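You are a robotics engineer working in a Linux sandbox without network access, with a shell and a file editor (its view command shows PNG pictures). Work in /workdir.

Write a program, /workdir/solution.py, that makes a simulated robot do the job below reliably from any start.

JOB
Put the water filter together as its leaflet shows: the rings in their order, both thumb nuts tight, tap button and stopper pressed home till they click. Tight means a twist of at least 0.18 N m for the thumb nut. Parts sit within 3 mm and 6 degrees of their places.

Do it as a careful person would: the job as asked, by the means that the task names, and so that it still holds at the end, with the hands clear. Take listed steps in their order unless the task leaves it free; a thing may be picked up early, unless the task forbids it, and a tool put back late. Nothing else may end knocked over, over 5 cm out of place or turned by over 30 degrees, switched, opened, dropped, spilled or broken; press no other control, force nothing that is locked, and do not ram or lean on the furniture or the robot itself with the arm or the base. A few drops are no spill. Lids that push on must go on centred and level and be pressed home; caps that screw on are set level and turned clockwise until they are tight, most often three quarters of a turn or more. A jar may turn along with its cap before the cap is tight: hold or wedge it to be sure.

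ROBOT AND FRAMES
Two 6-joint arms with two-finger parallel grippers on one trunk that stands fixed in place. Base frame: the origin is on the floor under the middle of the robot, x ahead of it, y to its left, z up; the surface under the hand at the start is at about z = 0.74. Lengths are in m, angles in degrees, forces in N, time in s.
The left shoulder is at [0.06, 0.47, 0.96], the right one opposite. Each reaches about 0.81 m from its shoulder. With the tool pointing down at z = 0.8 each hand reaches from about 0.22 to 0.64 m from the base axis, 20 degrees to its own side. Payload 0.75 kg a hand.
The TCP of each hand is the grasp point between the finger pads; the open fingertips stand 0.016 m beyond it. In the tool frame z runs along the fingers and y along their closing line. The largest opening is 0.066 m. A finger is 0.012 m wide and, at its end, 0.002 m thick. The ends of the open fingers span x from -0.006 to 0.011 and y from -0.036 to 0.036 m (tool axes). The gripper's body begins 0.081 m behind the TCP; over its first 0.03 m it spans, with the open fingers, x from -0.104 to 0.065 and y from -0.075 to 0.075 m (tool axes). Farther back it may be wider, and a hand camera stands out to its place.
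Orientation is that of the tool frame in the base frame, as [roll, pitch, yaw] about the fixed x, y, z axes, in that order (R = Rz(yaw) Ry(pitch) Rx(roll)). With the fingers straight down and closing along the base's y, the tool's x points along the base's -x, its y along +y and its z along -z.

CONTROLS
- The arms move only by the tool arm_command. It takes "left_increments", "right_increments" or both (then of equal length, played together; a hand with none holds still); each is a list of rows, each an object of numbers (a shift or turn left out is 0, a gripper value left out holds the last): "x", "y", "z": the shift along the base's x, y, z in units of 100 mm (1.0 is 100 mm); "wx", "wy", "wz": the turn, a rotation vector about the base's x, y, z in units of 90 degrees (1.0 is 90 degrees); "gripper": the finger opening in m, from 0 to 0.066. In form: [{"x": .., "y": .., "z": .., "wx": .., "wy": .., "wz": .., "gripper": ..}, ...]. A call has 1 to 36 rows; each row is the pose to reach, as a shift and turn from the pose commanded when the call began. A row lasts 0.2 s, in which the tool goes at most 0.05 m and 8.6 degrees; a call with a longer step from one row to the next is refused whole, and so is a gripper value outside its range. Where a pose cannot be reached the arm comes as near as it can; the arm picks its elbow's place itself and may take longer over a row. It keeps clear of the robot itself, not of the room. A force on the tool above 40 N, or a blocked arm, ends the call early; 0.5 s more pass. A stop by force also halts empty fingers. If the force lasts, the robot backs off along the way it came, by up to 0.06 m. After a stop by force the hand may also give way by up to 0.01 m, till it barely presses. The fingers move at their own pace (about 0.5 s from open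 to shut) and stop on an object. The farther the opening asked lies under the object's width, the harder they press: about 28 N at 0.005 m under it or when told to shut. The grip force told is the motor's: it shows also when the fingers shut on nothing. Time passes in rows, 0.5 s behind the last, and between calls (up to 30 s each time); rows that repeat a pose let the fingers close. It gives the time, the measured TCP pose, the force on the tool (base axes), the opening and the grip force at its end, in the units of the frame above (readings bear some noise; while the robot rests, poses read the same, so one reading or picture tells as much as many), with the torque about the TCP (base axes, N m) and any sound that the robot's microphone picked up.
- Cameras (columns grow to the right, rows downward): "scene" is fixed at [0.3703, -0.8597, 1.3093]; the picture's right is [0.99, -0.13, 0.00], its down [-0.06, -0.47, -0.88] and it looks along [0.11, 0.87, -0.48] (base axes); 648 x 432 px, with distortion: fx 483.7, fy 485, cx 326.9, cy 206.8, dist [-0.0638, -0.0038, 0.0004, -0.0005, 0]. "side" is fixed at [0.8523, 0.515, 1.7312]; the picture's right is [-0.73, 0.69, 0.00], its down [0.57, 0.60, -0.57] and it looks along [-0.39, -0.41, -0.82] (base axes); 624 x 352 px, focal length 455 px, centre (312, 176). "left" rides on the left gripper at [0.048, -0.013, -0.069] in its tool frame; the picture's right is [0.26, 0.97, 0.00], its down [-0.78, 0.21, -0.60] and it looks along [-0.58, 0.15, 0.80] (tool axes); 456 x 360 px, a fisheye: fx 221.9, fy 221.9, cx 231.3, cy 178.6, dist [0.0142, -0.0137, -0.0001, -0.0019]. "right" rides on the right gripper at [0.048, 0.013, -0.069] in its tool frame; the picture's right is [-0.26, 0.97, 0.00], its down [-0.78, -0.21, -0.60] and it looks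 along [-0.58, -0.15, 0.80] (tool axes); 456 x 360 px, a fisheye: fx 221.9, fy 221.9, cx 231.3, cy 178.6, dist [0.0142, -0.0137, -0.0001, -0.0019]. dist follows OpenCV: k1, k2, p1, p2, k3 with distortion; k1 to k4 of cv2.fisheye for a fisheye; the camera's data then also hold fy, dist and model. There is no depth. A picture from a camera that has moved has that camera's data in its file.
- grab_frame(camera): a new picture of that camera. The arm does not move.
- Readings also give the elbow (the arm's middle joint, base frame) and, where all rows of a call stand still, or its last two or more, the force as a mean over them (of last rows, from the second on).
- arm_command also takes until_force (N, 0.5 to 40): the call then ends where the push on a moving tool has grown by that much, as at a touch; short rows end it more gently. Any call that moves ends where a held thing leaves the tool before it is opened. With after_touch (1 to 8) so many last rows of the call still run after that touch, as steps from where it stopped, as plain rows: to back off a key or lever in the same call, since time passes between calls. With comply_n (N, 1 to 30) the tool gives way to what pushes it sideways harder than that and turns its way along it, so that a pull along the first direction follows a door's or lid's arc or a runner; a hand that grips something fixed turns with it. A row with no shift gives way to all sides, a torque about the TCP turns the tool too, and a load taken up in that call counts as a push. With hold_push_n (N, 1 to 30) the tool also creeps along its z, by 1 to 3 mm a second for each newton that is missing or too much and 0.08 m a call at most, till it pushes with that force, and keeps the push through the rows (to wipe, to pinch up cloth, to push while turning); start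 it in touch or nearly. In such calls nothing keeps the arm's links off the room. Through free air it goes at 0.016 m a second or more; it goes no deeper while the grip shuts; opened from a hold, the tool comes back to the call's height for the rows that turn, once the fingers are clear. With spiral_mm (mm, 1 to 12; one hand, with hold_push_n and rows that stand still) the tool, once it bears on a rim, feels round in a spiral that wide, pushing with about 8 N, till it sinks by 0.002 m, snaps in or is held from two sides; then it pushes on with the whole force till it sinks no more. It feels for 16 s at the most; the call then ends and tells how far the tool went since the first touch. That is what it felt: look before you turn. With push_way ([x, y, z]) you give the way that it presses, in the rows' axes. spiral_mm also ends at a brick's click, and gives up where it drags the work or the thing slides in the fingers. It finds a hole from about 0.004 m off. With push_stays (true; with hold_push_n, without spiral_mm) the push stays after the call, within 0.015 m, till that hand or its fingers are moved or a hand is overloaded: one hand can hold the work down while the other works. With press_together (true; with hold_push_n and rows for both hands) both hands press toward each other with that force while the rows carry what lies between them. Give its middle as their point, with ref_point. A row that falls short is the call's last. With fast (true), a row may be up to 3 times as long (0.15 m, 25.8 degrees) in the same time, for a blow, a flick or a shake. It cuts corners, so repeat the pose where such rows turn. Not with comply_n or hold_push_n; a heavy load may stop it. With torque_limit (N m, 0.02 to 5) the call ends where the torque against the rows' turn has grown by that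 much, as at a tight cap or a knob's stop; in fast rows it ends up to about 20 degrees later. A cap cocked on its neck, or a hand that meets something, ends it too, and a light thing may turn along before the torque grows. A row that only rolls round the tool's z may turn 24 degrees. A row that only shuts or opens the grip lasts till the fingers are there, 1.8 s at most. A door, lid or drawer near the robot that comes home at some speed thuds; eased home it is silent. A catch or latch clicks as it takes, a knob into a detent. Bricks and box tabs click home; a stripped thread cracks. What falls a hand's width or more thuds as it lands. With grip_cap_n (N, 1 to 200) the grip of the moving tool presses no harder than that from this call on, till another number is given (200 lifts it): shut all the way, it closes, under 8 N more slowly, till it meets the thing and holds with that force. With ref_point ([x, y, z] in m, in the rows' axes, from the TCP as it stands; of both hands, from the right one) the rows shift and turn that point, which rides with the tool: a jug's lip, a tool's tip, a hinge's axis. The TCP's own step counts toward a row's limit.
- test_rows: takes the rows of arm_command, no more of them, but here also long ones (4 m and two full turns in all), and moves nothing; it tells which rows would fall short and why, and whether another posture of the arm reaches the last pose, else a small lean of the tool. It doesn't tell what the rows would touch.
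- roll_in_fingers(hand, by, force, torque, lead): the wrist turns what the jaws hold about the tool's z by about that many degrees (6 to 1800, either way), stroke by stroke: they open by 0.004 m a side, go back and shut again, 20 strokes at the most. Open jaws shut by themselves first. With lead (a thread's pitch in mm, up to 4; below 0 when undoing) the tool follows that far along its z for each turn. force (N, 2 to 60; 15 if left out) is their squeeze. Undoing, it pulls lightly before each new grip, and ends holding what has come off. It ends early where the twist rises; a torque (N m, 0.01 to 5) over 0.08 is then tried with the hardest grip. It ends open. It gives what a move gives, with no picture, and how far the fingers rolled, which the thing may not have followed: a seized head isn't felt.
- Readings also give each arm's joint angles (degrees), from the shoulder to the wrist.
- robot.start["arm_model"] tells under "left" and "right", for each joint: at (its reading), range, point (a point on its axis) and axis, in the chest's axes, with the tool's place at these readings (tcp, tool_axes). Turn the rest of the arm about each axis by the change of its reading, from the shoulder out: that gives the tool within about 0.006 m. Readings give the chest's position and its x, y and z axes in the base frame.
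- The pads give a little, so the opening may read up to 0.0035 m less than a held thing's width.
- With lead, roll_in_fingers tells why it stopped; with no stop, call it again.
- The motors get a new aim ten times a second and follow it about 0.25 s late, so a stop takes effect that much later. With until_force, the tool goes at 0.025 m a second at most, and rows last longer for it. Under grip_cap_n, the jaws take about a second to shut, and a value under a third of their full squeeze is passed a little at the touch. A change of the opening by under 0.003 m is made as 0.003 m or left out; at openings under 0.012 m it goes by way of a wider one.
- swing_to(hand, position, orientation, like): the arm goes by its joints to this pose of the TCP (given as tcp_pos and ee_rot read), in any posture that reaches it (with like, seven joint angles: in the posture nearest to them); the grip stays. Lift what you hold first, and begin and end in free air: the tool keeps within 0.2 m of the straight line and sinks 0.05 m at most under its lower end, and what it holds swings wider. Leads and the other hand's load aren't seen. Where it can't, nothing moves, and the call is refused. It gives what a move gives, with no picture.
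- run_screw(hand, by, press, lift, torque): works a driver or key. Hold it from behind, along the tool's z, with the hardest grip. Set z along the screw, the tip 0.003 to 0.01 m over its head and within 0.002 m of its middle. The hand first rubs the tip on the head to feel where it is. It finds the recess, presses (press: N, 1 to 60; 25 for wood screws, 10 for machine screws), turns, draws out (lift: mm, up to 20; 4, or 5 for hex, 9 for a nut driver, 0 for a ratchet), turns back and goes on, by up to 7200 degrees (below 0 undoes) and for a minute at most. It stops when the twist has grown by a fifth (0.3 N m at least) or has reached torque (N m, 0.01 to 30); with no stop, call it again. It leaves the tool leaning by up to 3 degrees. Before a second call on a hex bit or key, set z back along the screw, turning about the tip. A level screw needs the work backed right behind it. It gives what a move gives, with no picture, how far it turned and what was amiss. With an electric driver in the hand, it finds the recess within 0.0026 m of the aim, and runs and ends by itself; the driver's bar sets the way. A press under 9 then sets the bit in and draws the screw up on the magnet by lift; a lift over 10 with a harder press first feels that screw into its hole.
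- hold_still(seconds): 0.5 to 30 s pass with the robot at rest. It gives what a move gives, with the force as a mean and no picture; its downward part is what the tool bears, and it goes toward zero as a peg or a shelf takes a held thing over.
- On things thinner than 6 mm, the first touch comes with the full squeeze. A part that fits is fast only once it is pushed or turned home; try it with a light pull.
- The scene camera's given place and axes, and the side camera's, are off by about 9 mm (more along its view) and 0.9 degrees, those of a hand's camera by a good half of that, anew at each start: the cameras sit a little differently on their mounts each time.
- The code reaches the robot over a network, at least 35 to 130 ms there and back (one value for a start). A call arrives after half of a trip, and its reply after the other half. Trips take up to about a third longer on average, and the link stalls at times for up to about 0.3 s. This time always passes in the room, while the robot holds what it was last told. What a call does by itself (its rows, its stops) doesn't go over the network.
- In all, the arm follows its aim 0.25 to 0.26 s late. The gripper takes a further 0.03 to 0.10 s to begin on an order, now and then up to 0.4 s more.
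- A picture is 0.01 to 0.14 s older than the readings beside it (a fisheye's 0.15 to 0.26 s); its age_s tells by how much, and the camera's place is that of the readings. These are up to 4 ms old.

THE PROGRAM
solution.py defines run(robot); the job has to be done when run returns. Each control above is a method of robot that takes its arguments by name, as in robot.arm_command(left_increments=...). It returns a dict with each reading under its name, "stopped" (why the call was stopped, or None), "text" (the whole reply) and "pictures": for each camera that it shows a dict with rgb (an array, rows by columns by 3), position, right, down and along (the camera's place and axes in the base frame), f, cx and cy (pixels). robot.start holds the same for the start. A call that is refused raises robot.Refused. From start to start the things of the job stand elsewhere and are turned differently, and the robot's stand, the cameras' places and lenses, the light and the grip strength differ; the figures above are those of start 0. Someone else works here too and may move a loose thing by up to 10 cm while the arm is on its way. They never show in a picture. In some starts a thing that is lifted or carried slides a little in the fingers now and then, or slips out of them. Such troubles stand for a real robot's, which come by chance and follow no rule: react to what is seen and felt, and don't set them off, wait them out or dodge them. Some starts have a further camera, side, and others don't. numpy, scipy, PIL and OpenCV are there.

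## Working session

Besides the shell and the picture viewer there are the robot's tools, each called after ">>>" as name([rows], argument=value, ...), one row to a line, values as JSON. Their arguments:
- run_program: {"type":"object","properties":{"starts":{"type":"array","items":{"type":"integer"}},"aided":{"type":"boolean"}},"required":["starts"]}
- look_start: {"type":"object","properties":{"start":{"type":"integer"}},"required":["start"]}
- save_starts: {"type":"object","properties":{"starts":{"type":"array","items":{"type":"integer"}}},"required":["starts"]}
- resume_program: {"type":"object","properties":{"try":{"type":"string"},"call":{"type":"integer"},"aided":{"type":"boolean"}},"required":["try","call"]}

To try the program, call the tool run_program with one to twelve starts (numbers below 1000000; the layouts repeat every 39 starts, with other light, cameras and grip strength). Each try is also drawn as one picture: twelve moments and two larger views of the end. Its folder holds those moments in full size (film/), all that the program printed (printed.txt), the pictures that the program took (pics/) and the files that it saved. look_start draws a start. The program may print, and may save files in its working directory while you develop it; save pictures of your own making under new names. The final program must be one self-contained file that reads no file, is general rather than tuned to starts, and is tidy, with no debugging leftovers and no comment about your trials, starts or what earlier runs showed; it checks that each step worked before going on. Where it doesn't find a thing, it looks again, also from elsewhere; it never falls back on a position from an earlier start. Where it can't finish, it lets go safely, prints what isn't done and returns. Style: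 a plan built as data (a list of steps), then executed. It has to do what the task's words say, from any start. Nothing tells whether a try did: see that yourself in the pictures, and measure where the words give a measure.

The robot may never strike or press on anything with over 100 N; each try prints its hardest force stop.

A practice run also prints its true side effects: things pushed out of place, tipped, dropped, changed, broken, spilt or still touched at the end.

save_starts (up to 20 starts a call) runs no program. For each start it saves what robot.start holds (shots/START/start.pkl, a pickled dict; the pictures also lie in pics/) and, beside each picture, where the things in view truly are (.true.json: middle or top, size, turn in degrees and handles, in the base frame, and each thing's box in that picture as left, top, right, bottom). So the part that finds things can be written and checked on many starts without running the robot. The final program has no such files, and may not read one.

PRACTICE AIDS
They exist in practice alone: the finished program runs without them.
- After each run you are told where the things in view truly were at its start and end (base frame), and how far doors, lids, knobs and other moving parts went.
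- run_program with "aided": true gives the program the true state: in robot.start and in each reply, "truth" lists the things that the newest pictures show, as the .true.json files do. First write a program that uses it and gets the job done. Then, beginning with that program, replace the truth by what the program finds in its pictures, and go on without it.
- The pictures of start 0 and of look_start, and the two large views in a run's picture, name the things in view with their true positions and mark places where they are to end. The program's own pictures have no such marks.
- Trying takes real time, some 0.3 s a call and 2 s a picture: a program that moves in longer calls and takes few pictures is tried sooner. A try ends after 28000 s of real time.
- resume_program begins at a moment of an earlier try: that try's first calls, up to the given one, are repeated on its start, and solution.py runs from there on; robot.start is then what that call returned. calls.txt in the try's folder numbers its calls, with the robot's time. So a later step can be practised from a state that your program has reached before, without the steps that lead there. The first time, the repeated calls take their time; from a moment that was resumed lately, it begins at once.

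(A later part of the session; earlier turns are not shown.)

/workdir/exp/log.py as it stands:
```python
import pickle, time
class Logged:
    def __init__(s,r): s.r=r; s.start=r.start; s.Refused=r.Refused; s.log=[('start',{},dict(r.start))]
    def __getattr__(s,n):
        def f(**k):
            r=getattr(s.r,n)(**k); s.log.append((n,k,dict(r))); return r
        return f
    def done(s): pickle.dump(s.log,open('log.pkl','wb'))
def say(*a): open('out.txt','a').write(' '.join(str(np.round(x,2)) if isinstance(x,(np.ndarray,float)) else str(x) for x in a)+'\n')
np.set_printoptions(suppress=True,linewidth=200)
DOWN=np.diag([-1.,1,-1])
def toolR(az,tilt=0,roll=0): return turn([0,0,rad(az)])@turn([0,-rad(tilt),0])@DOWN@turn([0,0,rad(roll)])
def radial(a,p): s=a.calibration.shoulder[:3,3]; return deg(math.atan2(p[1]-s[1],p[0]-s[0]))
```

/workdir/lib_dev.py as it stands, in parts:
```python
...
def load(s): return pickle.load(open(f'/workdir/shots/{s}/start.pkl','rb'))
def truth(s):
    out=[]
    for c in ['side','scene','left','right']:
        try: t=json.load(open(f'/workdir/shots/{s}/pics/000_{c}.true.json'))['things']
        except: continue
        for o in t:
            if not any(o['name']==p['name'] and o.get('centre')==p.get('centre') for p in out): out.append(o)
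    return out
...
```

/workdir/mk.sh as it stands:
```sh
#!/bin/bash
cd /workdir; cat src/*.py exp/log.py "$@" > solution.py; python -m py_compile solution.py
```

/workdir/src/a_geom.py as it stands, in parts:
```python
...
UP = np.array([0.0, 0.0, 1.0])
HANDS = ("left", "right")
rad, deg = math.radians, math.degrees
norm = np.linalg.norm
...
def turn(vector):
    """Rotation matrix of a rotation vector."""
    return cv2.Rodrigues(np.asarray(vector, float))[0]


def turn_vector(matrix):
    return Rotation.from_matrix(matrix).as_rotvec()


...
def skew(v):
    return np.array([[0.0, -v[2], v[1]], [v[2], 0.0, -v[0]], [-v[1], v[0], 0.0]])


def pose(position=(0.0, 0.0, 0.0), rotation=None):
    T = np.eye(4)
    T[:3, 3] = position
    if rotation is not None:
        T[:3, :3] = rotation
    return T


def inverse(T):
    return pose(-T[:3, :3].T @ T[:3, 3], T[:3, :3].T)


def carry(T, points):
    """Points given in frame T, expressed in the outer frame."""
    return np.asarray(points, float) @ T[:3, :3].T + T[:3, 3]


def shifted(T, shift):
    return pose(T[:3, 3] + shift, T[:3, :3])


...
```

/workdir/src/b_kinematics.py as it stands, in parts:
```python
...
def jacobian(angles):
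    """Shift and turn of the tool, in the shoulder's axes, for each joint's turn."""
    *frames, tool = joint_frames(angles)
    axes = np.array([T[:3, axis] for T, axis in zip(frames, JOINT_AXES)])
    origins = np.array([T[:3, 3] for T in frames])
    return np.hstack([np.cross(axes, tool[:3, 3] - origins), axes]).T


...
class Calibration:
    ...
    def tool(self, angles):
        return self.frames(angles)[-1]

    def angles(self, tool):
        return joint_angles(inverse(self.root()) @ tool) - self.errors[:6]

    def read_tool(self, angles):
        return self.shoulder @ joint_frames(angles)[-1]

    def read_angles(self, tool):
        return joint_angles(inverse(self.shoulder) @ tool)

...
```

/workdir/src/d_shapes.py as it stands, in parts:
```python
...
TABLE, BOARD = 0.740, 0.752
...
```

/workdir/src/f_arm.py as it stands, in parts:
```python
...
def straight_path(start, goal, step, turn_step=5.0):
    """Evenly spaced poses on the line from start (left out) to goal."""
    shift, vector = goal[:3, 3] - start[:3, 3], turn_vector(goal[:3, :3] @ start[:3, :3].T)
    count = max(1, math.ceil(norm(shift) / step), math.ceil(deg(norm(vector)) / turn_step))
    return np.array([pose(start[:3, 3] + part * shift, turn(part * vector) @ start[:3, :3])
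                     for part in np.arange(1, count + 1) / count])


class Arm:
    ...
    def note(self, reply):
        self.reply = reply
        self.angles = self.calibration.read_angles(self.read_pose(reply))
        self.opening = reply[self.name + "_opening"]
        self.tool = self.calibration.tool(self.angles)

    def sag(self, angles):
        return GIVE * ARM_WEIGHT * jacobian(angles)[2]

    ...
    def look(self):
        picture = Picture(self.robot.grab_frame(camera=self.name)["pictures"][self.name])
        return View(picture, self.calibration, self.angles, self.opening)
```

```bash
cd /workdir && cat src/d_shapes.py src/e_fitting.py src/f_arm.py
```

```text
# ---------------------------------------------------------------- shapes

TABLE, BOARD = 0.740, 0.752


class Kind:
    """A sort of part, made of upright tubes: inner and outer radius, bottom, top, x, y (mm)."""

    def __init__(self, name, colour, tubes, count=2, two_faced=False):
        self.name, self.colour, self.count, self.two_faced = name, colour, count, two_faced
        self.tubes = 1e-3 * np.array([list(tube) + [0] * (6 - len(tube)) for tube in tubes], float)
        self.radius = self.tubes[:, 1].max()
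        self.bottom, self.top = self.tubes[:, 2].min(), self.tubes[:, 3].max()
        self.extent = math.hypot(self.radius, max(self.top, -self.bottom))
        self.rims = self._rims()

    def _rims(self):
        """Points along all circular edges: place, tangent, outward direction, spacing."""
        rows = []
        for inner, outer, low, high, x, y in self.tubes:
            for radius, outward in ((outer, 1), (inner, -1)) if inner else ((outer, 1),):
                count = int(np.clip(radius / 0.0005, 12, 96))
                angle = (np.arange(count) + 0.5) * 2 * math.pi / count
                spoke = np.column_stack([np.cos(angle), np.sin(angle), np.zeros(count)])
                for z, upward in ((low, -1), (high, 1)):
                    rows.append(np.column_stack([radius * spoke + [x, y, z], np.cross(UP, spoke),
                                                 outward * spoke + upward * UP,
                                                 np.full(count, radius * 2 * math.pi / count)]))
        return np.vstack(rows)

    def edges(self, eye):
        """The rims and the side outlines that can be seen from the eye, in the same form."""
        rows = [self.rims]
        for _, outer, low, high, x, y in self.tubes:
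            distance, count = math.hypot(eye[0] - x, eye[1] - y), min(int((high - low) / 0.003), 16)
            for side in (-1, 1) if distance > outer and count else ():
                angle = math.atan2(eye[1] - y, eye[0] - x) + side * math.acos(outer / distance)
                c, s, step = math.cos(angle), math.sin(angle), (high - low) / count
                rows.append(np.array([[x + outer * c, y + outer * s, low + (i + 0.5) * step, 0, 0, 1, c, s, 0, step]
                                      for i in range(count)]))
        rows = np.vstack(rows)
        return rows[self.depth(eye, rows[:, :3] + 3e-4 * rows[:, 6:9]) < 1e-5]

    def depth(self, eye, points, beyond=0.0):
        """How far the lines from the eye to the points, and so much beyond, run inside the body."""
        inner, outer, low, high = self.tubes.T[:4]
        way = points - eye
        length = norm(way, axis=1, keepdims=True)
        way = way / length + 1e-12
        first, second = (low - eye[2]) / way[:, 2:], (high - eye[2]) / way[:, 2:]
        enter, leave = np.minimum(first, second).clip(0), np.minimum(np.maximum(first, second), length + beyond)
        offset = eye[:2] - self.tubes[:, 4:]
        flat = (way[:, :2] ** 2).sum(1, keepdims=True)
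        nearest = -(way[:, :2] @ offset.T) / flat
        total = 0.0
        for radius, sign in ((outer, 1), (inner, -1)):
            half = np.sqrt((nearest ** 2 - ((offset ** 2).sum(1) - radius ** 2) / flat).clip(0))
            total = total + sign * (np.minimum(leave, nearest + half) - np.maximum(enter, nearest - half)).clip(0)
        return total.sum(1)


BASE = Kind("base", None, [(0, 87.7, 0, 38), (0, 85, 38, 124.4), (0, 88.1, 124.4, 133.7), (78.3, 78.9, 133.7, 143),
                           (0, 3.8, 133.7, 199, 0, 39), (0, 3.75, 199, 219.2, 0, 39),
                           (0, 3.8, 133.7, 199, 0, -39), (0, 3.75, 199, 219.2, 0, -39),
                           (0, 11, 39, 62.4, 116.1), (0, 3.3, 62.4, 75, 116.1)], count=1)
BUTTON = Kind("tap button", "red", [(0, 13, -8, 8)], count=1)
SEAT = Kind("rubber seat", "blue", [(5.5, 28, -4.5, 4.5)], two_faced=True)
MINERAL = Kind("mineral ring", "pink", [(5.5, 20, -9, 9)], two_faced=True)
CARBON = Kind("carbon ring", "black", [(5.5, 19.8, -9, 9)], two_faced=True)
SAND = Kind("sand ring", "yellow", [(5.5, 20, -9, 9)], two_faced=True)
CANDLE = Kind("ceramic candle", None, [(4, 26.6, -31, 30)])
NUT = Kind("thumb nut", "blue", [(3.9, 14.3, -8, 8)])
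TANK = Kind("upper tank", None, [(81.7, 86.4, -52.5, -42), (82, 86.4, 40, 52)], count=1, two_faced=True)
LID = Kind("tank lid", None, [(0, 79, -17, -8), (0, 88.1, -8, -5), (14.3, 18.3, -5, 17)], count=1)
STOPPER = Kind("filler stopper", "blue", [(0, 13, -12.5, -2), (0, 19, -2, 12)], count=1)
KINDS = (BASE, BUTTON, SEAT, MINERAL, CARBON, SAND, CANDLE, NUT, TANK, LID, STOPPER)


# ---------------------------------------------------------------- fitting shapes to pictures

FLAT = np.array([0.02, 0.02, 3e-4, 0.002, 0.002, 1e-4])
LOOSE = np.array([0.02, 0.02, 0.02, 0.3, 0.3, 1e-4])
FIXED = np.full(6, 1e-5)


@dataclass(eq=False)
class Thing:
    """A part, with its pose in the room (in the tool frame while held) and how sure that is, in its own axes."""
    kind: Kind
    pose: np.ndarray
    spread: np.ndarray = field(default_factory=FLAT.copy)
    holder: Calibration = None

    @property
    def place(self):
        return self.pose[:3, 3]

    @property
    def axis(self):
        return self.pose[:3, 2]


@dataclass(eq=False)
class View:
    """A picture, where it was taken from, and the error found in that."""
    picture: Picture
    calibration: Calibration = None
    angles: np.ndarray = None
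    opening: float = 0.0
    slack: float = 1.0
    error: np.ndarray = field(default_factory=lambda: np.zeros(6))

    def camera(self):
        arm = self.calibration
        return nudged(arm.tool(self.angles) @ arm.mount() if arm else self.picture.read_pose, self.error)

    def tool(self):
        return self.camera() @ inverse(self.calibration.mount())

    def stiffness(self):
        """Inverse covariance of the camera's error: mostly play in the arm's joints."""
        spread = np.diag(np.r_[[5e-4] * 3, [0.001] * 3] ** 2)
        if self.calibration:
            play = self.calibration.camera_slopes(self.angles)[:, :6] * np.r_[[0.0015] * 3, [0.003] * 3]
            spread = spread + play @ play.T
        return np.linalg.inv(spread * self.slack ** 2)

    def locate(self, thing, camera):
        """The thing's pose in the camera's frame."""
        return inverse(thing.holder.mount() if thing.holder else camera) @ thing.pose

    def sees(self, points, others, camera):
        """Which points (camera frame) lie in the picture, clear of the fingers and of other things."""
        seen = self.picture.contains(self.picture.project(points))
        if self.calibration and seen.any():
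            mount = self.calibration.mount()
            seen &= ~behind_fingers(mount[:3, 3], carry(mount, points), self.opening)
        ways = points / norm(points, axis=1, keepdims=True)
        for other in others if seen.any() else ():
            if other.holder in (None, self.calibration):
                T = self.locate(other, camera)
                if (norm(T[:3, 3]) ** 2 - (ways @ T[:3, 3]) ** 2).min() < other.kind.extent ** 2:
                    seen &= other.kind.depth(inverse(T)[:3, 3], carry(inverse(T), points)) < 5e-4
        return seen


@dataclass
class Edges:
    """Points on a thing's edges as one view should show them."""
    pixels: np.ndarray
    normals: np.ndarray
    slopes: np.ndarray
    share: np.ndarray
    outline: np.ndarray
    points: np.ndarray


def expected_edges(view, thing, others=()):
    camera, picture = view.camera(), view.picture
    T = view.locate(thing, camera)
    if thing.holder not in (None, view.calibration) or angle_between(T[:3, 3], UP) > 1.1 + thing.kind.extent / norm(T[:3, 3]):
        return None
    eye = inverse(T)[:3, 3]
    rows = thing.kind.edges(eye)
    if len(rows):
        rows = rows[view.sees(carry(T, rows[:, :3]), [other for other in others if other is not thing], camera)]
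    if len(rows) < 6:
        return None
    points, outward = rows[:, :3], rows[:, 6:9]
    seen = carry(T, points)
    slopes = picture.slopes(seen) @ T[:3, :3]
    tangents = np.einsum("nij,nj->ni", slopes, rows[:, 3:6])
    stretch = norm(tangents, axis=1) + 1e-9
    normals = tangents[:, ::-1] * [1, -1] / stretch[:, None]
    normals *= np.where(np.einsum("ni,nij,nj->n", normals, slopes, outward) < 0, -1, 1)[:, None]
    push = np.einsum("ni,nij->nj", normals, slopes)
    return Edges(picture.project(seen), normals, np.hstack([push, np.cross(points, push)]),
                 (stretch * rows[:, 9] / 4).clip(max=1), thing.kind.depth(eye, points + 3e-4 * outward, 1.0) < 1e-5, points)


def contrast(change):
    """Strength of a change in colour; hue counts for more than brightness."""
    grey = change.mean(-1)
    return np.sqrt(0.5 * grey ** 2 + 1.5 * ((change - grey[..., None]) ** 2).sum(-1))


def nearest_edges(picture, edges, reach, colour=None):
    """Offset to the likeliest edge across each expected point, and how much it counts."""
    along = np.arange(-reach - 1, reach + 1.01, 0.5)
    line = edges.pixels[:, None] + edges.normals[:, None] * along[:, None]
    sideways = (edges.normals[:, ::-1] * [1, -1])[:, None]
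    profile = sum(picture.sample(line + step * sideways) for step in (-1, 0, 1)) / 3
    strength, along = contrast(profile[:, 2:] - profile[:, :-2]), along[1:-1]
    before, peak, after = strength[:, :-2], strength[:, 1:-1], strength[:, 2:]
    merit = np.sqrt(peak) * np.exp(-0.5 * (along[1:-1] / reach) ** 2) * ((peak >= before) & (peak > after))
    if colour:
        inside, outside = (picture.sample(line[:, 2:-2] + step * edges.normals[:, None], picture.likeness(colour))
                           for step in (-2, 2))
        merit *= np.where(edges.outline[:, None], 0.3 + (inside - outside).clip(0), 0.3 + inside)
    best = np.arange(len(merit)), merit.argmax(1)
    before, peak, after = before[best], peak[best], after[best]
    offset = along[1:-1][best[1]] + 0.25 * ((before - after) / (before - 2 * peak + after - 1e-9)).clip(-2, 2)
    return offset, ((peak - 2.5) / 8).clip(0, 1) * (merit[best] > 0) * edges.share


def adjust(views, things, reaches=(5, 3, 2, 2), others=(), calibrations=()):
    """Moves things, cameras and the given calibrations till the things' edges lie on those in the pictures."""
    blocks = list(views) + list(things) + list(calibrations)
    ends = np.cumsum([18 if isinstance(block, Calibration) else 6 for block in blocks])
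    slots = {id(block): np.arange(start, end) for block, start, end in zip(blocks, np.r_[0, ends], ends)}
    expected = [thing.pose for thing in things]
    prior = block_diag(*[view.stiffness() for view in views], *[np.diag(thing.spread ** -2.0) for thing in things],
                       *[np.diag(arm.spread ** -2.0) for arm in calibrations])
    for reach in reaches:
        pull = prior @ np.concatenate([-view.error for view in views]
                                      + [difference(thing.pose, start) for thing, start in zip(things, expected)]
                                      + [arm.expected - arm.errors for arm in calibrations])
        terms = []
        for view in views:
            camera = view.camera()
            moves, index = np.eye(6), slots[id(view)]
            if view.calibration in calibrations:
                moves = np.hstack([moves, view.calibration.camera_slopes(view.angles)])
                index = np.r_[index, slots[id(view.calibration)]]
            for thing in things:
                edges = expected_edges(view, thing, [*things, *others])
                if edges:
                    seen_from = 0 * moves if thing.holder else -adjoint(inverse(view.locate(thing, camera))) @ moves
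                    terms.append((np.r_[slots[id(thing)], index], edges.slopes @ np.hstack([np.eye(6), seen_from]),
                                  edges.outline, *nearest_edges(view.picture, edges, reach, thing.kind.colour)))
        step = np.zeros(ends[-1])
        for scale in (reach, reach / 2, max(reach / 4, 0.6)):
            H, b = prior.copy(), pull.copy()
            for index, J, outline, offset, weight in terms:
                weight = weight / (1 + ((offset - J @ step[index]) / scale) ** 2)
                # An outline may look a little too wide or narrow all round, through blur and glare.
                widen = weight * outline
                weighted = J.T * weight - np.outer(J.T @ widen, widen) / (widen.sum() + 0.25 ** -2)
                H[np.ix_(index, index)] += weighted @ J
                b[index] += weighted @ offset
            step = np.linalg.solve(H, b)
        for view in views:
            view.error = view.error + step[slots[id(view)]]
        for thing in things:
            thing.pose = nudged(thing.pose, step[slots[id(thing)]])
        for arm in calibrations:
            arm.errors = arm.errors + step[slots[id(arm)]]


def agreement(views, thing, others=()):
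    """The share of a thing's expected edges that the views show, and how many points were expected."""
    found = total = 0.0
    for view in views:
        edges = expected_edges(view, thing, others)
        if edges:
            offset, weight = nearest_edges(view.picture, edges, 2, thing.kind.colour)
            found += weight @ np.exp(-offset ** 2)
            total += edges.share.sum()
    return found / max(total, 1.0), total


# ---------------------------------------------------------------- moving an arm

WIDE_OPEN = 0.066
# The joints are springs with dry friction: turn per torque, and the lead they need before they move.
GIVE = 1 / np.array([130.0, 400.0, 400.0, 80.0, 90.0, 20.0])
STICTION = np.radians([0.22, 0.55, 0.35, 0.07, 0.05, 0.3])
ARM_WEIGHT = np.array([0.0, 12.0, 9.0, 4.0, 4.0, 0.0])


class Trouble(Exception):
    """A step did not work out."""


def straight_path(start, goal, step, turn_step=5.0):
    """Evenly spaced poses on the line from start (left out) to goal."""
    shift, vector = goal[:3, 3] - start[:3, 3], turn_vector(goal[:3, :3] @ start[:3, :3].T)
    count = max(1, math.ceil(norm(shift) / step), math.ceil(deg(norm(vector)) / turn_step))
    return np.array([pose(start[:3, 3] + part * shift, turn(part * vector) @ start[:3, :3])
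                     for part in np.arange(1, count + 1) / count])


class Arm:
    """One arm, moved in true poses. It keeps count of how far its command leads each joint."""

    def __init__(self, robot, name):
        self.robot, self.name = robot, name
        start = robot.start
        shoulder = np.add(start["chest position"], start["arm_model"][name]["point"][1])
        mount = inverse(self.read_pose(start)) @ Picture(start["pictures"][name]).read_pose
        self.calibration = Calibration(shoulder, mount)
        self.lead = np.zeros(6)
        self.note(start)

    def read_pose(self, reply):
        rotation = Rotation.from_euler("xyz", reply[self.name + "_ee_rot"], degrees=True)
        return pose(reply[self.name + "_tcp_pos"], rotation.as_matrix())

    def note(self, reply):
        self.reply = reply
        self.angles = self.calibration.read_angles(self.read_pose(reply))
        self.opening = reply[self.name + "_opening"]
        self.tool = self.calibration.tool(self.angles)

    def sag(self, angles):
        return GIVE * ARM_WEIGHT * jacobian(angles)[2]

    def send(self, aims, grip=None, **options):
        """Plays joint aims (sag left out) as rows; afterwards the lead is what the joints have not followed."""
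        start, *rest = (self.calibration.read_tool(aim + self.sag(aim)) for aim in [self.angles + self.lead, *aims])
        rows = []
        for T in rest:
            values = np.r_[(T[:3, 3] - start[:3, 3]) / 0.1, turn_vector(T[:3, :3] @ start[:3, :3].T) / (math.pi / 2)]
            rows.append(dict(zip(("x", "y", "z", "wx", "wy", "wz"), values.round(6).tolist())))
            if grip is not None:
                rows[-1]["gripper"] = float(np.clip(grip, 0, WIDE_OPEN))
        self.note(self.robot.arm_command(**{self.name + "_increments": rows}, **options))
        self.lead = aims[-1] - self.angles
        return self.reply

    def follow(self, postures, grip=None, rest=2):
        """Goes through the postures in free air, leading each joint by its friction."""
        for first in range(0, len(postures), 32):
            aims, lead, before, last = [], self.lead, self.angles, self.angles
            for posture in postures[first:first + 32]:
                lead = (lead + 12 * (posture - last)).clip(-STICTION, STICTION)
                aims.append(posture + lead)
                last = posture
            self.send(aims + aims[-1:] * rest, grip)
            moved = (abs(self.angles - before) > rad(0.15)) & (abs(lead) == STICTION)
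            self.lead = np.where(moved, lead, self.lead.clip(-STICTION, STICTION))

    def go_straight(self, goal, step=0.02, **options):
        self.follow(self.calibration.angles(straight_path(self.tool, goal, step)), **options)

    def look(self):
        picture = Picture(self.robot.grab_frame(camera=self.name)["pictures"][self.name])
        return View(picture, self.calibration, self.angles, self.opening)
```

```bash
cd /workdir && cat dev.py lib_dev.py; cat exp/e7.py
```

```text
import sys,glob
for _f in sorted(glob.glob('/workdir/src/*.py')): exec(compile(open(_f).read(),_f,'exec'))
from lib_dev import *
np.set_printoptions(precision=2,suppress=True,linewidth=200)
def eul(e): return Rotation.from_euler('xyz',e,degrees=True).as_matrix()
def dots(a,uvs,k=2,col=(0,255,0),r=12):
    for u in uvs: cv2.circle(a,tuple(np.rint(((u+.5)*k-.5)*16).astype(int)),r,col,-1,cv2.LINE_AA,4)
    return a
from scipy.optimize import least_squares
KIND={k.name:k for k in KINDS}; KIND['filter base']=BASE
def true_thing(o):
    k=KIND[o['name']]; c=np.array(o['centre'])
    if k is BASE:
        y=rad(o['yaw']); return Thing(k,pose([c[0]-0.0195*math.sin(y),c[1]+0.0195*math.cos(y),BOARD],turn([0,0,y-math.pi/2])),np.array([1e-3,1e-3,1e-5,1e-5,1e-5,0.01]))
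    if o['tilt']==0:
        z=min((TABLE,BOARD),key=lambda z:abs(z-o['foot_top_z'][0])); c[2]=z-k.bottom if abs(z-o['foot_top_z'][0])<0.002 else c[2]
        return Thing(k,pose(c),np.array([3e-4,3e-4,1e-4,1e-4,1e-4,1e-4]))
def log_views(run,cals=None):
    log=pickle.load(open(run+'/log.pkl','rb')); st=log[0][2]; out=[]; last=st
    cals=cals or {h:Calibration([0.06,0.47 if h=='left' else -0.47,0.96],inverse(pose(st[h+'_tcp_pos'],eul(st[h+'_ee_rot'])))@Picture(st['pictures'][h]).read_pose) for h in HANDS}
    for i,(name,k,r) in enumerate(log):
        if 'left_tcp_pos' in r: last=r
        if name=='grab_frame' and k['camera'] in HANDS:
            h=k['camera']; v=View(Picture(r['pictures'][h]),cals[h],cals[h].read_angles(pose(last[h+'_tcp_pos'],eul(last[h+'_ee_rot']))),last[h+'_opening']); v.i=i; v.h=h; v.truth=r.get('truth'); out.append(v)
    return out,cals,log
def overlay(v,things,k=2,others=(),gam=1):
    a=up((255*(v.picture.rgb/255.)**gam).astype(np.uint8),k)
    for t in things:
        e=expected_edges(v,t,list(things)+list(others))
        if e: dots(a,e.pixels[e.outline],k,r=10+2*k); dots(a,e.pixels[~e.outline],k,(255,0,255),r=10+2*k)
    return a
import pickle, json, numpy as np, cv2
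from PIL import Image
def load(s): return pickle.load(open(f'/workdir/shots/{s}/start.pkl','rb'))
def truth(s):
    out=[]
    for c in ['side','scene','left','right']:
        try: t=json.load(open(f'/workdir/shots/{s}/pics/000_{c}.true.json'))['things']
        except: continue
        for o in t:
            if not any(o['name']==p['name'] and o.get('centre')==p.get('centre') for p in out): out.append(o)
    return out
def up(a,k): return cv2.resize(a,None,fx=k,fy=k,interpolation=cv2.INTER_CUBIC)
def save(a,n): Image.fromarray(a).save('/workdir/v/'+n+'.png')
import glob, os
def montage(files,name,cols=4,k=1,crop=None):
    ims=[]
    for f in files:
        a=np.array(Image.open(f).convert('RGB'))
        if crop: a=a[crop[1]:crop[3],crop[0]:crop[2]]
        a=up(a,k) if k!=1 else a.copy()
        cv2.putText(a,os.path.basename(f)[:-4],(5,18),0,0.6,(255,0,255),2); ims.append(a)
    tile(ims,name,cols)
def tile(ims,name,cols=4):
    H=max(a.shape[0] for a in ims);W=max(a.shape[1] for a in ims)
    ims=[np.pad(a,((0,H-a.shape[0]),(0,W-a.shape[1]),(0,0))) for a in ims]
    while len(ims)%cols: ims.append(ims[0]*0)
    save(np.vstack([np.hstack(ims[i:i+cols]) for i in range(0,len(ims),cols)]),name)
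def run(robot):
    robot=Logged(robot); arms={h:Arm(robot,h) for h in HANDS}
    try:
        h='left'; a=arms[h]; T0=pose([0.5,0.47,1.04],toolR(0,20)); a.go_straight(T0,0.04); R0=a.tool
        def call(tag,rows,**k):
            rr=[dict(zip(("x","y","z","wx","wy","wz"),[float(v) for v in np.r_[np.array(r[:3])/100,np.array(r[3:])/90]])) for r in rows]
            r=robot.arm_command(left_increments=rr,**k); rep(tag,r)
        def rep(tag,r):
            a.note(r); say(tag,((a.tool[:3,3]-R0[:3,3])*1e3).round(1),np.degrees(turn_vector(a.tool[:3,:3]@R0[:3,:3].T)).round(1),np.degrees(a.angles-a.calibration.angles(R0)),r.get('left_mean force'))
        Z=[0]*6
        for i in range(10): call('A',[[0,0,0,0,2,0],Z,Z,Z])
        for i in range(8): call('A2',[[0,0,0,0,2,0],[0,0,0,0,1,0],[0,0,0,0,.5,0],[0,0,0,0,.25,0],[0,0,0,0,.1,0],Z,Z,Z])
        for i in range(8): s=(-1)**i; call('B',[[0,0,0,0,s,0]]*3)
        for i in range(8): s=(-1)**i; call('C',[[0,0,0,0,s*min(k,10)/10,0] for k in range(1,13)])
        for i in range(8): call('T',[[0,0,10,0,0,0],Z,Z,Z])
        for i in range(8): s=(-1)**i; call('T2',[[0,0,10*s,0,0,0]]*3)
        for i in range(8):
            r=robot.swing_to(hand=h,position=[0.5,0.47,1.04+0.01*(i%2)],orientation=Rotation.from_matrix(T0[:3,:3]).as_euler('xyz',degrees=True).tolist()); rep('S',r)
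        for i in range(8): s=(-1)**i; call('U',[[0,0,5*s,0,s,0]]*3,until_force=39)
    finally: robot.done()
```

View /workdir/start0/pics/000_scene.png

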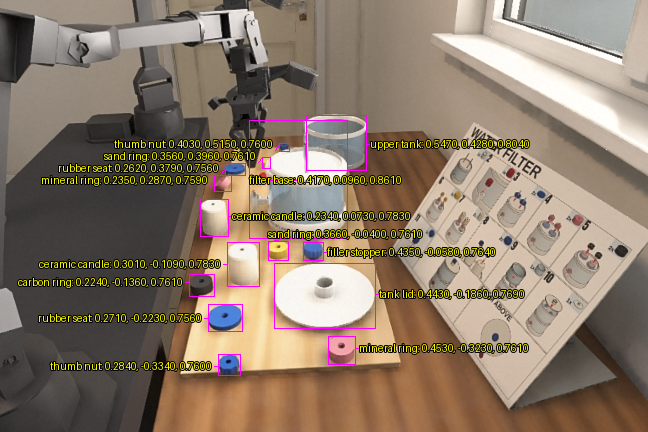

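>>> look_start(start=20)

```text
time: 0.0
left_tcp_pos: [0.3454, 0.0748, 1.006]
left_ee_rot: [178.9, -0.7, 179.8]
left_force: [-0.4, 1.0, 0.0]
left_moment: [0.01, 0.0, 0.03]
left_opening: 0.0661
left_grasp_force: 0.1
left_joint angles: [54.2, 27.7, 0.0, 60.8, 0.0, 92.8, 53.9]
left_elbow: [0.1721, 0.314, 1.1981]
right_tcp_pos: [0.3148, -0.1608, 1.041]
right_ee_rot: [-179.1, -0.8, -179.9]
right_force: [0.1, 0.6, 0.3]
right_moment: [-0.01, 0.01, 0.0]
right_opening: 0.0661
right_grasp_force: 0.1
right_joint angles: [50.5, 8.9, 0.0, 82.3, 0.1, 90.0, 50.3]
right_elbow: [0.1271, -0.3887, 1.2471]
chest position: [-0.0001, -0.0002, 0.9599]
chest axes: [[1.0, 0.0, 0.0], [0.0, 1.0, 0.0], [0.0, 0.0, 1.0]]
pictures: runs/011_start20/pics/000_scene.png, runs/011_start20/pics/000_right.png, runs/011_start20/pics/000_left.png, runs/011_start20/pics/000_side.png
```

```bash
cd /workdir && python -c "
from dev import *
for s in (0,20,27):
    print(s)
    for o in truth(s): print({k:v for k,v in o.items() if k not in ('box','box_px')})
"; cat runs/010_start0/out.txt | tail -20
```

```text
0
{'name': 'filter base', 'centre': [0.417, 0.096, 0.861], 'size': [0.176, 0.215, 0.219], 'yaw': -93.0, 'tilt': 0, 'foot_top_z': [0.752, 0.971]}
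{'name': 'rubber seat', 'centre': [0.262, 0.379, 0.756], 'size': [0.056, 0.056, 0.009], 'yaw': 15.0, 'tilt': 0, 'foot_top_z': [0.752, 0.761]}
{'name': 'mineral ring', 'centre': [0.235, 0.287, 0.759], 'size': [0.04, 0.04, 0.018], 'yaw': 17.0, 'tilt': 37, 'foot_top_z': [0.737, 0.781]}
{'name': 'upper tank', 'centre': [0.547, 0.428, 0.804], 'size': [0.172, 0.172, 0.105], 'yaw': -121.0, 'tilt': 0, 'foot_top_z': [0.752, 0.857]}
{'name': 'carbon ring', 'centre': [0.443, 0.241, 0.761], 'size': [0.04, 0.04, 0.018], 'yaw': -71.0, 'tilt': 0, 'foot_top_z': [0.752, 0.77]}
{'name': 'ceramic candle', 'centre': [0.234, 0.073, 0.783], 'size': [0.054, 0.054, 0.062], 'yaw': 157.0, 'tilt': 0, 'foot_top_z': [0.752, 0.814]}
{'name': 'rubber seat', 'centre': [0.271, -0.223, 0.756], 'size': [0.056, 0.056, 0.009], 'yaw': -120.0, 'tilt': 0, 'foot_top_z': [0.752, 0.761]}
{'name': 'mineral ring', 'centre': [0.453, -0.323, 0.761], 'size': [0.04, 0.04, 0.018], 'yaw': -106.0, 'tilt': 0, 'foot_top_z': [0.752, 0.77]}
{'name': 'carbon ring', 'centre': [0.224, -0.136, 0.761], 'size': [0.04, 0.04, 0.018], 'yaw': 73.0, 'tilt': 0, 'foot_top_z': [0.752, 0.77]}
{'name': 'sand ring', 'centre': [0.356, 0.396, 0.761], 'size': [0.04, 0.04, 0.018], 'yaw': 104.0, 'tilt': 0, 'foot_top_z': [0.752, 0.77]}
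{'name': 'sand ring', 'centre': [0.366, -0.04, 0.761], 'size': [0.04, 0.04, 0.018], 'yaw': -144.0, 'tilt': 0, 'foot_top_z': [0.752, 0.77]}
{'name': 'ceramic candle', 'centre': [0.301, -0.109, 0.783], 'size': [0.054, 0.054, 0.062], 'yaw': -176.0, 'tilt': 0, 'foot_top_z': [0.752, 0.814]}
{'name': 'tank lid', 'centre': [0.443, -0.186, 0.769], 'size': [0.176, 0.176, 0.034], 'yaw': -93.0, 'tilt': 0, 'foot_top_z': [0.752, 0.786]}
{'name': 'thumb nut', 'centre': [0.403, 0.515, 0.76], 'size': [0.03, 0.03, 0.016], 'yaw': -81.0, 'tilt': 0, 'foot_top_z': [0.752, 0.768]}
{'name': 'thumb nut', 'centre': [0.284, -0.334, 0.76], 'size': [0.03, 0.03, 0.016], 'yaw': -125.0, 'tilt': 0, 'foot_top_z': [0.752, 0.768]}
{'name': 'filler stopper', 'centre': [0.435, -0.058, 0.764], 'size': [0.04, 0.04, 0.025], 'yaw': -111.0, 'tilt': 0, 'foot_top_z': [0.752, 0.777]}
20
{'name': 'filter base', 'centre': [0.523, -0.039, 0.861], 'size': [0.176, 0.215, 0.219], 'yaw': -89.0, 'tilt': 0, 'foot_top_z': [0.752, 0.971]}
{'name': 'rubber seat', 'centre': [0.352, -0.035, 0.756], 'size': [0.056, 0.056, 0.009], 'yaw': -178.0, 'tilt': 0, 'foot_top_z': [0.752, 0.761]}
{'name': 'mineral ring', 'centre': [0.306, 0.118, 0.761], 'size': [0.04, 0.04, 0.018], 'yaw': -40.0, 'tilt': 0, 'foot_top_z': [0.752, 0.77]}
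{'name': 'upper tank', 'centre': [0.609, 0.244, 0.804], 'size': [0.172, 0.172, 0.105], 'yaw': 157.0, 'tilt': 0, 'foot_top_z': [0.752, 0.857]}
{'name': 'carbon ring', 'centre': [0.406, 0.272, 0.761], 'size': [0.04, 0.04, 0.018], 'yaw': 62.0, 'tilt': 0, 'foot_top_z': [0.752, 0.77]}
{'name': 'ceramic candle', 'centre': [0.448, 0.145, 0.783], 'size': [0.054, 0.054, 0.062], 'yaw': 176.0, 'tilt': 0, 'foot_top_z': [0.752, 0.814]}
{'name': 'rubber seat', 'centre': [0.321, -0.41, 0.756], 'size': [0.056, 0.056, 0.009], 'yaw': 83.0, 'tilt': 0, 'foot_top_z': [0.752, 0.761]}
{'name': 'mineral ring', 'centre': [0.37, -0.312, 0.761], 'size': [0.04, 0.04, 0.018], 'yaw': 17.0, 'tilt': 0, 'foot_top_z': [0.752, 0.77]}
{'name': 'carbon ring', 'centre': [0.314, -0.111, 0.761], 'size': [0.04, 0.04, 0.018], 'yaw': 15.0, 'tilt': 0, 'foot_top_z': [0.752, 0.77]}
{'name': 'sand ring', 'centre': [0.338, 0.21, 0.761], 'size': [0.04, 0.04, 0.018], 'yaw': -114.0, 'tilt': 0, 'foot_top_z': [0.752, 0.77]}
{'name': 'sand ring', 'centre': [0.322, -0.18, 0.761], 'size': [0.04, 0.04, 0.018], 'yaw': -131.0, 'tilt': 0, 'foot_top_z': [0.752, 0.77]}
{'name': 'ceramic candle', 'centre': [0.498, -0.487, 0.783], 'size': [0.054, 0.054, 0.062], 'yaw': -172.0, 'tilt': 0, 'foot_top_z': [0.752, 0.814]}
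{'name': 'tank lid', 'centre': [0.534, -0.33, 0.769], 'size': [0.176, 0.176, 0.034], 'yaw': -89.0, 'tilt': 0, 'foot_top_z': [0.752, 0.786]}
{'name': 'thumb nut', 'centre': [0.376, 0.384, 0.76], 'size': [0.03, 0.03, 0.016], 'yaw': 60.0, 'tilt': 0, 'foot_top_z': [0.752, 0.768]}
{'name': 'thumb nut', 'centre': [0.374, -0.472, 0.76], 'size': [0.03, 0.03, 0.016], 'yaw': 177.0, 'tilt': 0, 'foot_top_z': [0.752, 0.768]}
{'name': 'filler stopper', 'centre': [0.482, -0.176, 0.764], 'size': [0.04, 0.04, 0.025], 'yaw': -137.0, 'tilt': 0, 'foot_top_z': [0.752, 0.777]}
27
{'name': 'filter base', 'centre': [0.396, 0.064, 0.861], 'size': [0.176, 0.215, 0.219], 'yaw': -91.0, 'tilt': 0, 'foot_top_z': [0.752, 0.971]}
{'name': 'rubber seat', 'centre': [0.425, 0.205, 0.756], 'size': [0.056, 0.056, 0.009], 'yaw': -92.0, 'tilt': 0, 'foot_top_z': [0.752, 0.761]}
{'name': 'mineral ring', 'centre': [0.236, 0.485, 0.761], 'size': [0.04, 0.04, 0.018], 'yaw': 114.0, 'tilt': 0, 'foot_top_z': [0.752, 0.77]}
{'name': 'upper tank', 'centre': [0.521, 0.369, 0.804], 'size': [0.172, 0.172, 0.105], 'yaw': -107.0, 'tilt': 0, 'foot_top_z': [0.752, 0.857]}
{'name': 'carbon ring', 'centre': [0.304, 0.506, 0.761], 'size': [0.04, 0.04, 0.018], 'yaw': 30.0, 'tilt': 0, 'foot_top_z': [0.752, 0.77]}
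{'name': 'ceramic candle', 'centre': [0.338, 0.211, 0.783], 'size': [0.054, 0.054, 0.062], 'yaw': -91.0, 'tilt': 0, 'foot_top_z': [0.752, 0.814]}
{'name': 'rubber seat', 'centre': [0.249, -0.348, 0.756], 'size': [0.056, 0.056, 0.009], 'yaw': 72.0, 'tilt': 0, 'foot_top_z': [0.752, 0.761]}
{'name': 'mineral ring', 'centre': [0.211, -0.188, 0.761], 'size': [0.04, 0.04, 0.018], 'yaw': 130.0, 'tilt': 0, 'foot_top_z': [0.752, 0.77]}
{'name': 'carbon ring', 'centre': [0.25, 0.125, 0.761], 'size': [0.04, 0.04, 0.018], 'yaw': 69.0, 'tilt': 0, 'foot_top_z': [0.752, 0.77]}
{'name': 'sand ring', 'centre': [0.289, 0.402, 0.761], 'size': [0.04, 0.04, 0.018], 'yaw': 31.0, 'tilt': 0, 'foot_top_z': [0.752, 0.77]}
{'name': 'sand ring', 'centre': [0.21, -0.068, 0.761], 'size': [0.04, 0.04, 0.018], 'yaw': -112.0, 'tilt': 0, 'foot_top_z': [0.752, 0.77]}
{'name': 'ceramic candle', 'centre': [0.322, -0.09, 0.783], 'size': [0.054, 0.054, 0.062], 'yaw': -33.0, 'tilt': 0, 'foot_top_z': [0.752, 0.814]}
{'name': 'tank lid', 'centre': [0.482, -0.246, 0.769], 'size': [0.176, 0.176, 0.034], 'yaw': -111.0, 'tilt': 0, 'foot_top_z': [0.752, 0.786]}
{'name': 'thumb nut', 'centre': [0.384, 0.484, 0.76], 'size': [0.03, 0.03, 0.016], 'yaw': -177.0, 'tilt': 0, 'foot_top_z': [0.752, 0.768]}
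{'name': 'thumb nut', 'centre': [0.27, -0.275, 0.76], 'size': [0.03, 0.03, 0.016], 'yaw': 33.0, 'tilt': 0, 'foot_top_z': [0.752, 0.768]}
{'name': 'filler stopper', 'centre': [0.292, -0.185, 0.764], 'size': [0.04, 0.04, 0.025], 'yaw': 171.0, 'tilt': 0, 'foot_top_z': [0.752, 0.777]}
T2 [ 3.9 -0.5 10.3] [0.1 0.2 0.3] [-0.19  0.67 -2.86  0.3   2.39 -0.59] [-5.37, 0.55, -4.84]
T2 [ 6.4 -0.2  7.6] [ 0.1 -0.6  0.3] [-0.14  0.7  -2.2   0.28  0.9  -0.54] [4.68, 0.27, 3.92]
T2 [ 3.7 -0.6  9.7] [0.1 0.3 0.3] [-0.2   0.7  -2.81  0.3   2.4  -0.61] [-3.89, 0.16, -4.76]
T2 [ 5.5 -0.4  5. ] [ 0.1 -0.3  0.3] [-0.17  0.76 -1.84  0.29  0.78 -0.58] [7.48, 0.42, 3.49]
S [ 1.9 -0.5 -1. ] [0.1 0.5 0.3] [-0.19  0.67 -0.76  0.3   0.59 -0.59] None
S [-1.5 -0.5  0.4] [0.1 1.6 0.3] [-0.18  0.66 -1.25  0.3   2.19 -0.59] None
S [ 1.1 -0.6 -1.6] [0.1 0.8 0.3] [-0.2   0.71 -0.76  0.3   0.85 -0.61] None
S [-1.  -0.8  1.3] [0.1 1.6 0.3] [-0.23  0.74 -1.52  0.31  2.38 -0.64] None
S [ 1.2 -0.8 -1.7] [0.1 0.8 0.3] [-0.23  0.73 -0.77  0.31  0.83 -0.64] None
S [-1.1 -0.8  0.9] [0.1 1.6 0.3] [-0.23  0.73 -1.43  0.31  2.3  -0.64] None
S [ 1.4 -0.8 -1. ] [0.1 0.7 0.3] [-0.23  0.7  -0.84  0.31  0.84 -0.64] None
S [-1.  -0.7  1.1] [0.1 1.6 0.3] [-0.22  0.74 -1.49  0.31  2.34 -0.62] None
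U [-1.7  0.1  9.5] [0.4 2.  0.4] [-0.25  0.72 -3.15  0.64  4.43 -0.79] [-8.96, 1.33, -4.63]
U [ 1.4 -0.7  7. ] [0.1 1.  0.3] [-0.22  0.73 -2.48  0.31  2.74 -0.63] [4.68, -0.14, 3.52]
U [-1.2 -0.9 10.5] [0.1 1.8 0.3] [-0.25  0.68 -3.25  0.32  4.37 -0.66] [-9.52, -0.39, -4.46]
U [ 1.9 -0.1  8.6] [0.4 0.9 0.4] [-0.29  0.74 -2.78  0.66  2.93 -0.83] [3.25, 0.85, 3.5]
U [-1.3 -0.6 10.4] [0.3 2.1 0.4] [-0.31  0.84 -3.5   0.55  4.75 -0.81] [-8.52, 0.29, -4.28]
U [ 2.9 -1.3  7.3] [-0.   0.8  0.4] [-0.27  0.89 -2.69  0.25  2.6  -0.75] [4.24, -0.38, 3.74]
U [-1.6 -1.1 10.5] [0.1 2.2 0.3] [-0.28  0.85 -3.54  0.33  4.89 -0.69] [-9.58, 0.18, -4.46]
U [ 2.3 -0.7  6.5] [0.2 0.9 0.4] [-0.27  0.85 -2.51  0.44  2.56 -0.73] [5.71, 0.41, 3.51]
```

```bash
cd /workdir
python - <<'E'
from dev import *
d=pickle.load(open('shp1.pkl','rb'))
import json
out={}
for k,(cals,errs) in d.items():
    out[k]={h:cals[h].errors.round(6).tolist() for h in HANDS}
print(out.keys())
json.dump(out,open('cals.json','w'))
E
cat > exp/phys.py <<'E'
import json
class PArm(Arm):
    def __init__(s,robot,name,start):
        super().__init__(robot,name)
        s.calibration.errors=np.array(json.load(open('/workdir/cals.json'))[f'runs/005_start{start}'][name]); s.note(robot.start)
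        s.command=s.angles-s.sag(s.angles)*-1; s.way=np.zeros(6); s.grip=0.066; s.band=np.radians([0.27,0.65,0.45,0.07,0.05,0.3])
    def after(s,r,before,tag):
        s.note(r); mv=s.angles-before; s.way=np.where(abs(mv)>rad(0.12),np.sign(mv),s.way)
        s.robot.log[-1][2]['_state']=dict(hand=s.name,command=s.command.copy(),angles=s.angles.copy(),tool=s.tool.copy(),tag=tag)
        if r.get('stopped'): say('STOP',r['stopped'])
        t=r['text']
        for l in t.split('\n'):
            if not l.startswith(('left_','right_','time','chest')): say('   TXT',l)
        return r
    def swing(s,command,tag='swing'):
        T=s.calibration.read_tool(command); s.command=command.copy(); b=s.angles
        r=s.robot.swing_to(hand=s.name,position=T[:3,3].tolist(),orientation=Rotation.from_matrix(T[:3,:3]).as_euler('xyz',degrees=True).tolist(),like=list(s.reply[s.name+'_joint angles']))
        return s.after(r,b,tag)
    def rows(s,commands,grip=None,**o):
        start=s.calibration.read_tool(s.command); rows=[]
        for c in commands:
            T=s.calibration.read_tool(c); v=np.r_[(T[:3,3]-start[:3,3])/0.1,turn_vector(T[:3,:3]@start[:3,:3].T)/(math.pi/2)]
            rows.append(dict(zip(("x","y","z","wx","wy","wz"),v.round(7).tolist())))
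            if grip is not None: rows[-1]['gripper']=grip
        s.command=commands[-1].copy(); b=s.angles
        return s.after(s.robot.arm_command(**{s.name+'_increments':rows},**o),b,'rows')
    def shift(s,steps,**o):
        rows=[dict(zip('xyz',(np.array(v)/0.1).tolist())) for v in steps]
        s.command=s.calibration.read_angles(shifted(s.calibration.read_tool(s.command),steps[-1])); b=s.angles
        return s.after(s.robot.arm_command(**{s.name+'_increments':rows},**o),b,'shift')
    def fingers(s,g,n=4,**o):
        b=s.angles; r=s.after(s.robot.arm_command(**{s.name+'_increments':[{'gripper':g}]*n},**o),b,'grip'); say('grip',g,s.opening*1e3,r[s.name+'_grasp_force']); return r
    def ff(s,q,way): return q+s.sag(q)+s.band*way
    def line(s,goal,step=0.025):
        qs=s.calibration.angles(straight_path(s.tool,goal,step)); assert not np.isnan(qs).any()
        cs=[];last=s.angles;lead=s.way.copy()
        for q in qs:
            lead=(lead+(q-last)/rad(0.15)).clip(-1,1); cs.append(s.ff(q,lead)); last=q
        for i in range(0,len(cs),34): s.rows(cs[i:i+34]+cs[i:i+34][-1:])
        s.swing(cs[-1])
    def servo(s,goal,point=np.zeros(3),tol=3e-4,n=5,big=True,verbose=True):
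        """point in tool frame"""
        for i in range(n+1):
            err=carry(goal,point)-carry(s.tool,point)
            if verbose: say('  servo',i,err*1e3,np.degrees(turn_vector(goal[:3,:3]@s.tool[:3,:3].T)),s.reply[s.name+'_force'])
            if i==n or (norm(err[:2])<tol and abs(err[2])<0.0012): break
            dq=s.calibration.angles(goal)-s.angles; d=np.zeros(6); extra=np.zeros(6)
            for j in (0,1,2,5):
                if np.sign(dq[j])==s.way[j] and abs(dq[j])>rad(0.05): d[j]=dq[j]
                elif abs(dq[j])>rad(0.3): d[j]=dq[j]; extra[j]=np.clip(s.ff(s.angles,np.sign(dq))[j]-s.command[j],-2*s.band[j],2*s.band[j]); extra[j]*= (np.sign(extra[j])==np.sign(dq[j]))
            J=jacobian(s.angles+s.calibration.errors[:6]); arm=s.tool[:3,:3]@point; Jp=J[:3]-skew(arm)@J[3:]
            d[3:5]=np.linalg.lstsq(np.vstack([Jp[:2,3:5],0.01*np.eye(2)]),np.r_[(err-Jp@d)[:2],0.01*dq[3:5]],rcond=None)[0]
            for j in (3,4):
                if abs(d[j])>rad(0.03) and np.sign(d[j])!=s.way[j]: extra[j]=np.sign(d[j])*s.band[j]; s.way[j]=np.sign(d[j])
            s.swing(s.command+d+extra,'servo')
    def creep(s,goal,point=np.zeros(3),step=0.006,verbose=True):
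        for T in straight_path(s.tool,goal,step):
            s.servo(T,point,tol=0,n=1,verbose=False)
            if verbose: say('  creep',(carry(T,point)-carry(s.tool,point))*1e3,s.tool[2,3]*1e3,s.reply[s.name+'_force'])
def things(r,name): return [o for o in r['truth'] if o['name']==name]
def nearest(r,name,p): return min(things(r,name),key=lambda o:norm(np.array(o['centre'])[:len(p)]-p))
def report(robot,name,p,cam='side'):
    r=robot.grab_frame(camera=cam); o=nearest(r,name,p); say('TRUTH',name,o['centre'],o['yaw'],o['tilt']); b=things(r,'filter base'); b and say('   base',b[0]['centre'],b[0]['yaw'],b[0]['tilt']); return o
E
cat > exp/e8.py <<'E'
def run(robot):
    robot=Logged(robot); arms={h:PArm(robot,h,0) for h in HANDS}
    try:
        a=arms['left']; st=robot.start
        b=things(st,'filter base')[0]; y=rad(b['yaw']); B=pose([b['centre'][0]-0.0195*math.sin(y),b['centre'][1]+0.0195*math.cos(y),BOARD],turn([0,0,y-math.pi/2]))
        rod=carry(B,[0,-0.039,0.2192]); say('rod',rod*1e3)
        for name,p,half,level in (('rubber seat',[0.262,0.379],0.0045,0.1337),('sand ring',[0.356,0.396],0.009,0.1427),('carbon ring',[0.443,0.241],0.009,0.1607)):
            o=nearest(st,name,p); c=np.array(o['centre']); c[2]=BOARD+half
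            R=toolR(radial(a,c),20); pt=np.array([0.0025,0,0.016-half+0.002-0.0]) if half<0.005 else np.array([0.0025,0,0.009])
            pt=np.array([0.0025,0,0.0135]) if half<0.005 else np.array([0.0025,0,0.011])
            G=pose(c-R@pt,R)
            say('PICK',name)
            a.line(pose([G[0,3],G[1,3],1.02],R)); a.line(shifted(G,0.03*UP)); a.servo(shifted(G,0.025*UP),pt); a.creep(G,pt); a.servo(G,pt,n=2)
            a.fingers(0.0); a.look()
            a.line(pose([G[0,3],G[1,3],1.02],R)); o=report(robot,name,c[:2],'left'); say('in hand',carry(inverse(a.tool),o['centre'])*1e3)
            R2=toolR(radial(a,rod),20); H=pose(rod+(half+0.003)*UP-R2@pt,R2)
            a.line(shifted(H,0.03*UP)); a.creep(H,pt); a.servo(H,pt); report(robot,name,rod[:2],'left'); robot.grab_frame(camera='scene')
            P=pose([H[0,3],H[1,3],BOARD+level+half+0.002-(R2@pt)[2]],R2)
            a.creep(P,pt); report(robot,name,rod[:2],'left'); a.fingers(0.066); a.line(shifted(H,0.04*UP)); report(robot,name,rod[:2],'left')
    finally: robot.done()
E
./mk.sh exp/phys.py exp/e8.py
```

```text
dict_keys(['runs/005_start0', 'runs/005_start27', 'runs/005_start24'])
```

>>> run_program(starts=[0], aided=true)

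```text
start 0: the program crashed; ended at 12 s after 11 calls; force stops 0; side effects: none; picture: runs/012_start0/film.png
truly, at the start (base frame, m): filter base middle [0.417, 0.096, 0.861], turned -93.0 degrees; rubber seat middle [0.262, 0.379, 0.756], turned 15.0 degrees; mineral ring middle [0.235, 0.287, 0.759], turned 17.0 degrees; upper tank middle [0.547, 0.428, 0.804], turned -121.0 degrees; carbon ring middle [0.443, 0.241, 0.761], turned -71.0 degrees; ceramic candle middle [0.234, 0.073, 0.783], turned 157.0 degrees; rubber seat middle [0.271, -0.223, 0.756], turned -120.0 degrees; mineral ring middle [0.453, -0.323, 0.761], turned -106.0 degrees; carbon ring middle [0.224, -0.136, 0.761], turned 73.0 degrees; sand ring middle [0.356, 0.396, 0.761], turned 104.0 degrees; sand ring middle [0.366, -0.04, 0.761], turned -144.0 degrees; ceramic candle middle [0.301, -0.109, 0.783], turned -176.0 degrees; tank lid middle [0.443, -0.186, 0.769], turned -93.0 degrees; thumb nut middle [0.403, 0.515, 0.76], turned -81.0 degrees; thumb nut middle [0.284, -0.334, 0.76], turned -125.0 degrees; filler stopper middle [0.435, -0.058, 0.764], turned -111.0 degrees
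truly, at the end (base frame, m): filter base middle [0.417, 0.096, 0.861], turned -93.0 degrees; rubber seat middle [0.262, 0.379, 0.756], turned 15.0 degrees; mineral ring middle [0.235, 0.287, 0.759], turned 17.0 degrees; upper tank middle [0.547, 0.428, 0.804], turned -121.0 degrees; carbon ring middle [0.443, 0.241, 0.761], turned -71.0 degrees; ceramic candle middle [0.234, 0.073, 0.783], turned 157.0 degrees; rubber seat middle [0.271, -0.223, 0.756], turned -120.0 degrees; mineral ring middle [0.453, -0.323, 0.761], turned -106.0 degrees; carbon ring middle [0.224, -0.136, 0.761], turned 73.0 degrees; sand ring middle [0.356, 0.396, 0.761], turned 104.0 degrees; sand ring middle [0.366, -0.04, 0.761], turned -144.0 degrees; ceramic candle middle [0.301, -0.109, 0.783], turned -176.0 degrees; tank lid middle [0.443, -0.186, 0.769], turned -93.0 degrees; thumb nut middle [0.403, 0.515, 0.76], turned -81.0 degrees; thumb nut middle [0.284, -0.334, 0.76], turned -125.0 degrees; filler stopper middle [0.435, -0.058, 0.764], turned -111.0 degrees
Traceback (most recent call last):
  File "solution.py", line 742, in run
    a.line(pose([G[0,3],G[1,3],1.02],R)); a.line(shifted(G,0.03*UP)); a.servo(shifted(G,0.025*UP),pt); a.creep(G,pt); a.servo(G,pt,n=2)
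                                                                                                       ~~~~~~~^^^^^^
  File "solution.py", line 724, in creep
    s.servo(T,point,tol=0,n=1,verbose=False)
    ~~~~~~~^^^^^^^^^^^^^^^^^^^^^^^^^^^^^^^^^
  File "solution.py", line 721, in servo
    s.swing(s.command+d+extra,'servo')
    ~~~~~~~^^^^^^^^^^^^^^^^^^^^^^^^^^^
  File "solution.py", line 683, in swing
    r=s.robot.swing_to(hand=s.name,position=T[:3,3].tolist(),orientation=Rotation.from_matrix(T[:3,:3]).as_euler('xyz',degrees=True).tolist(),like=list(s.reply[s.name+'_joint angles']))
  File "solution.py", line 659, in f
    r=getattr(s.r,n)(**k); s.log.append((n,k,dict(r))); return r
Refused: it found no way there; nothing moved
```

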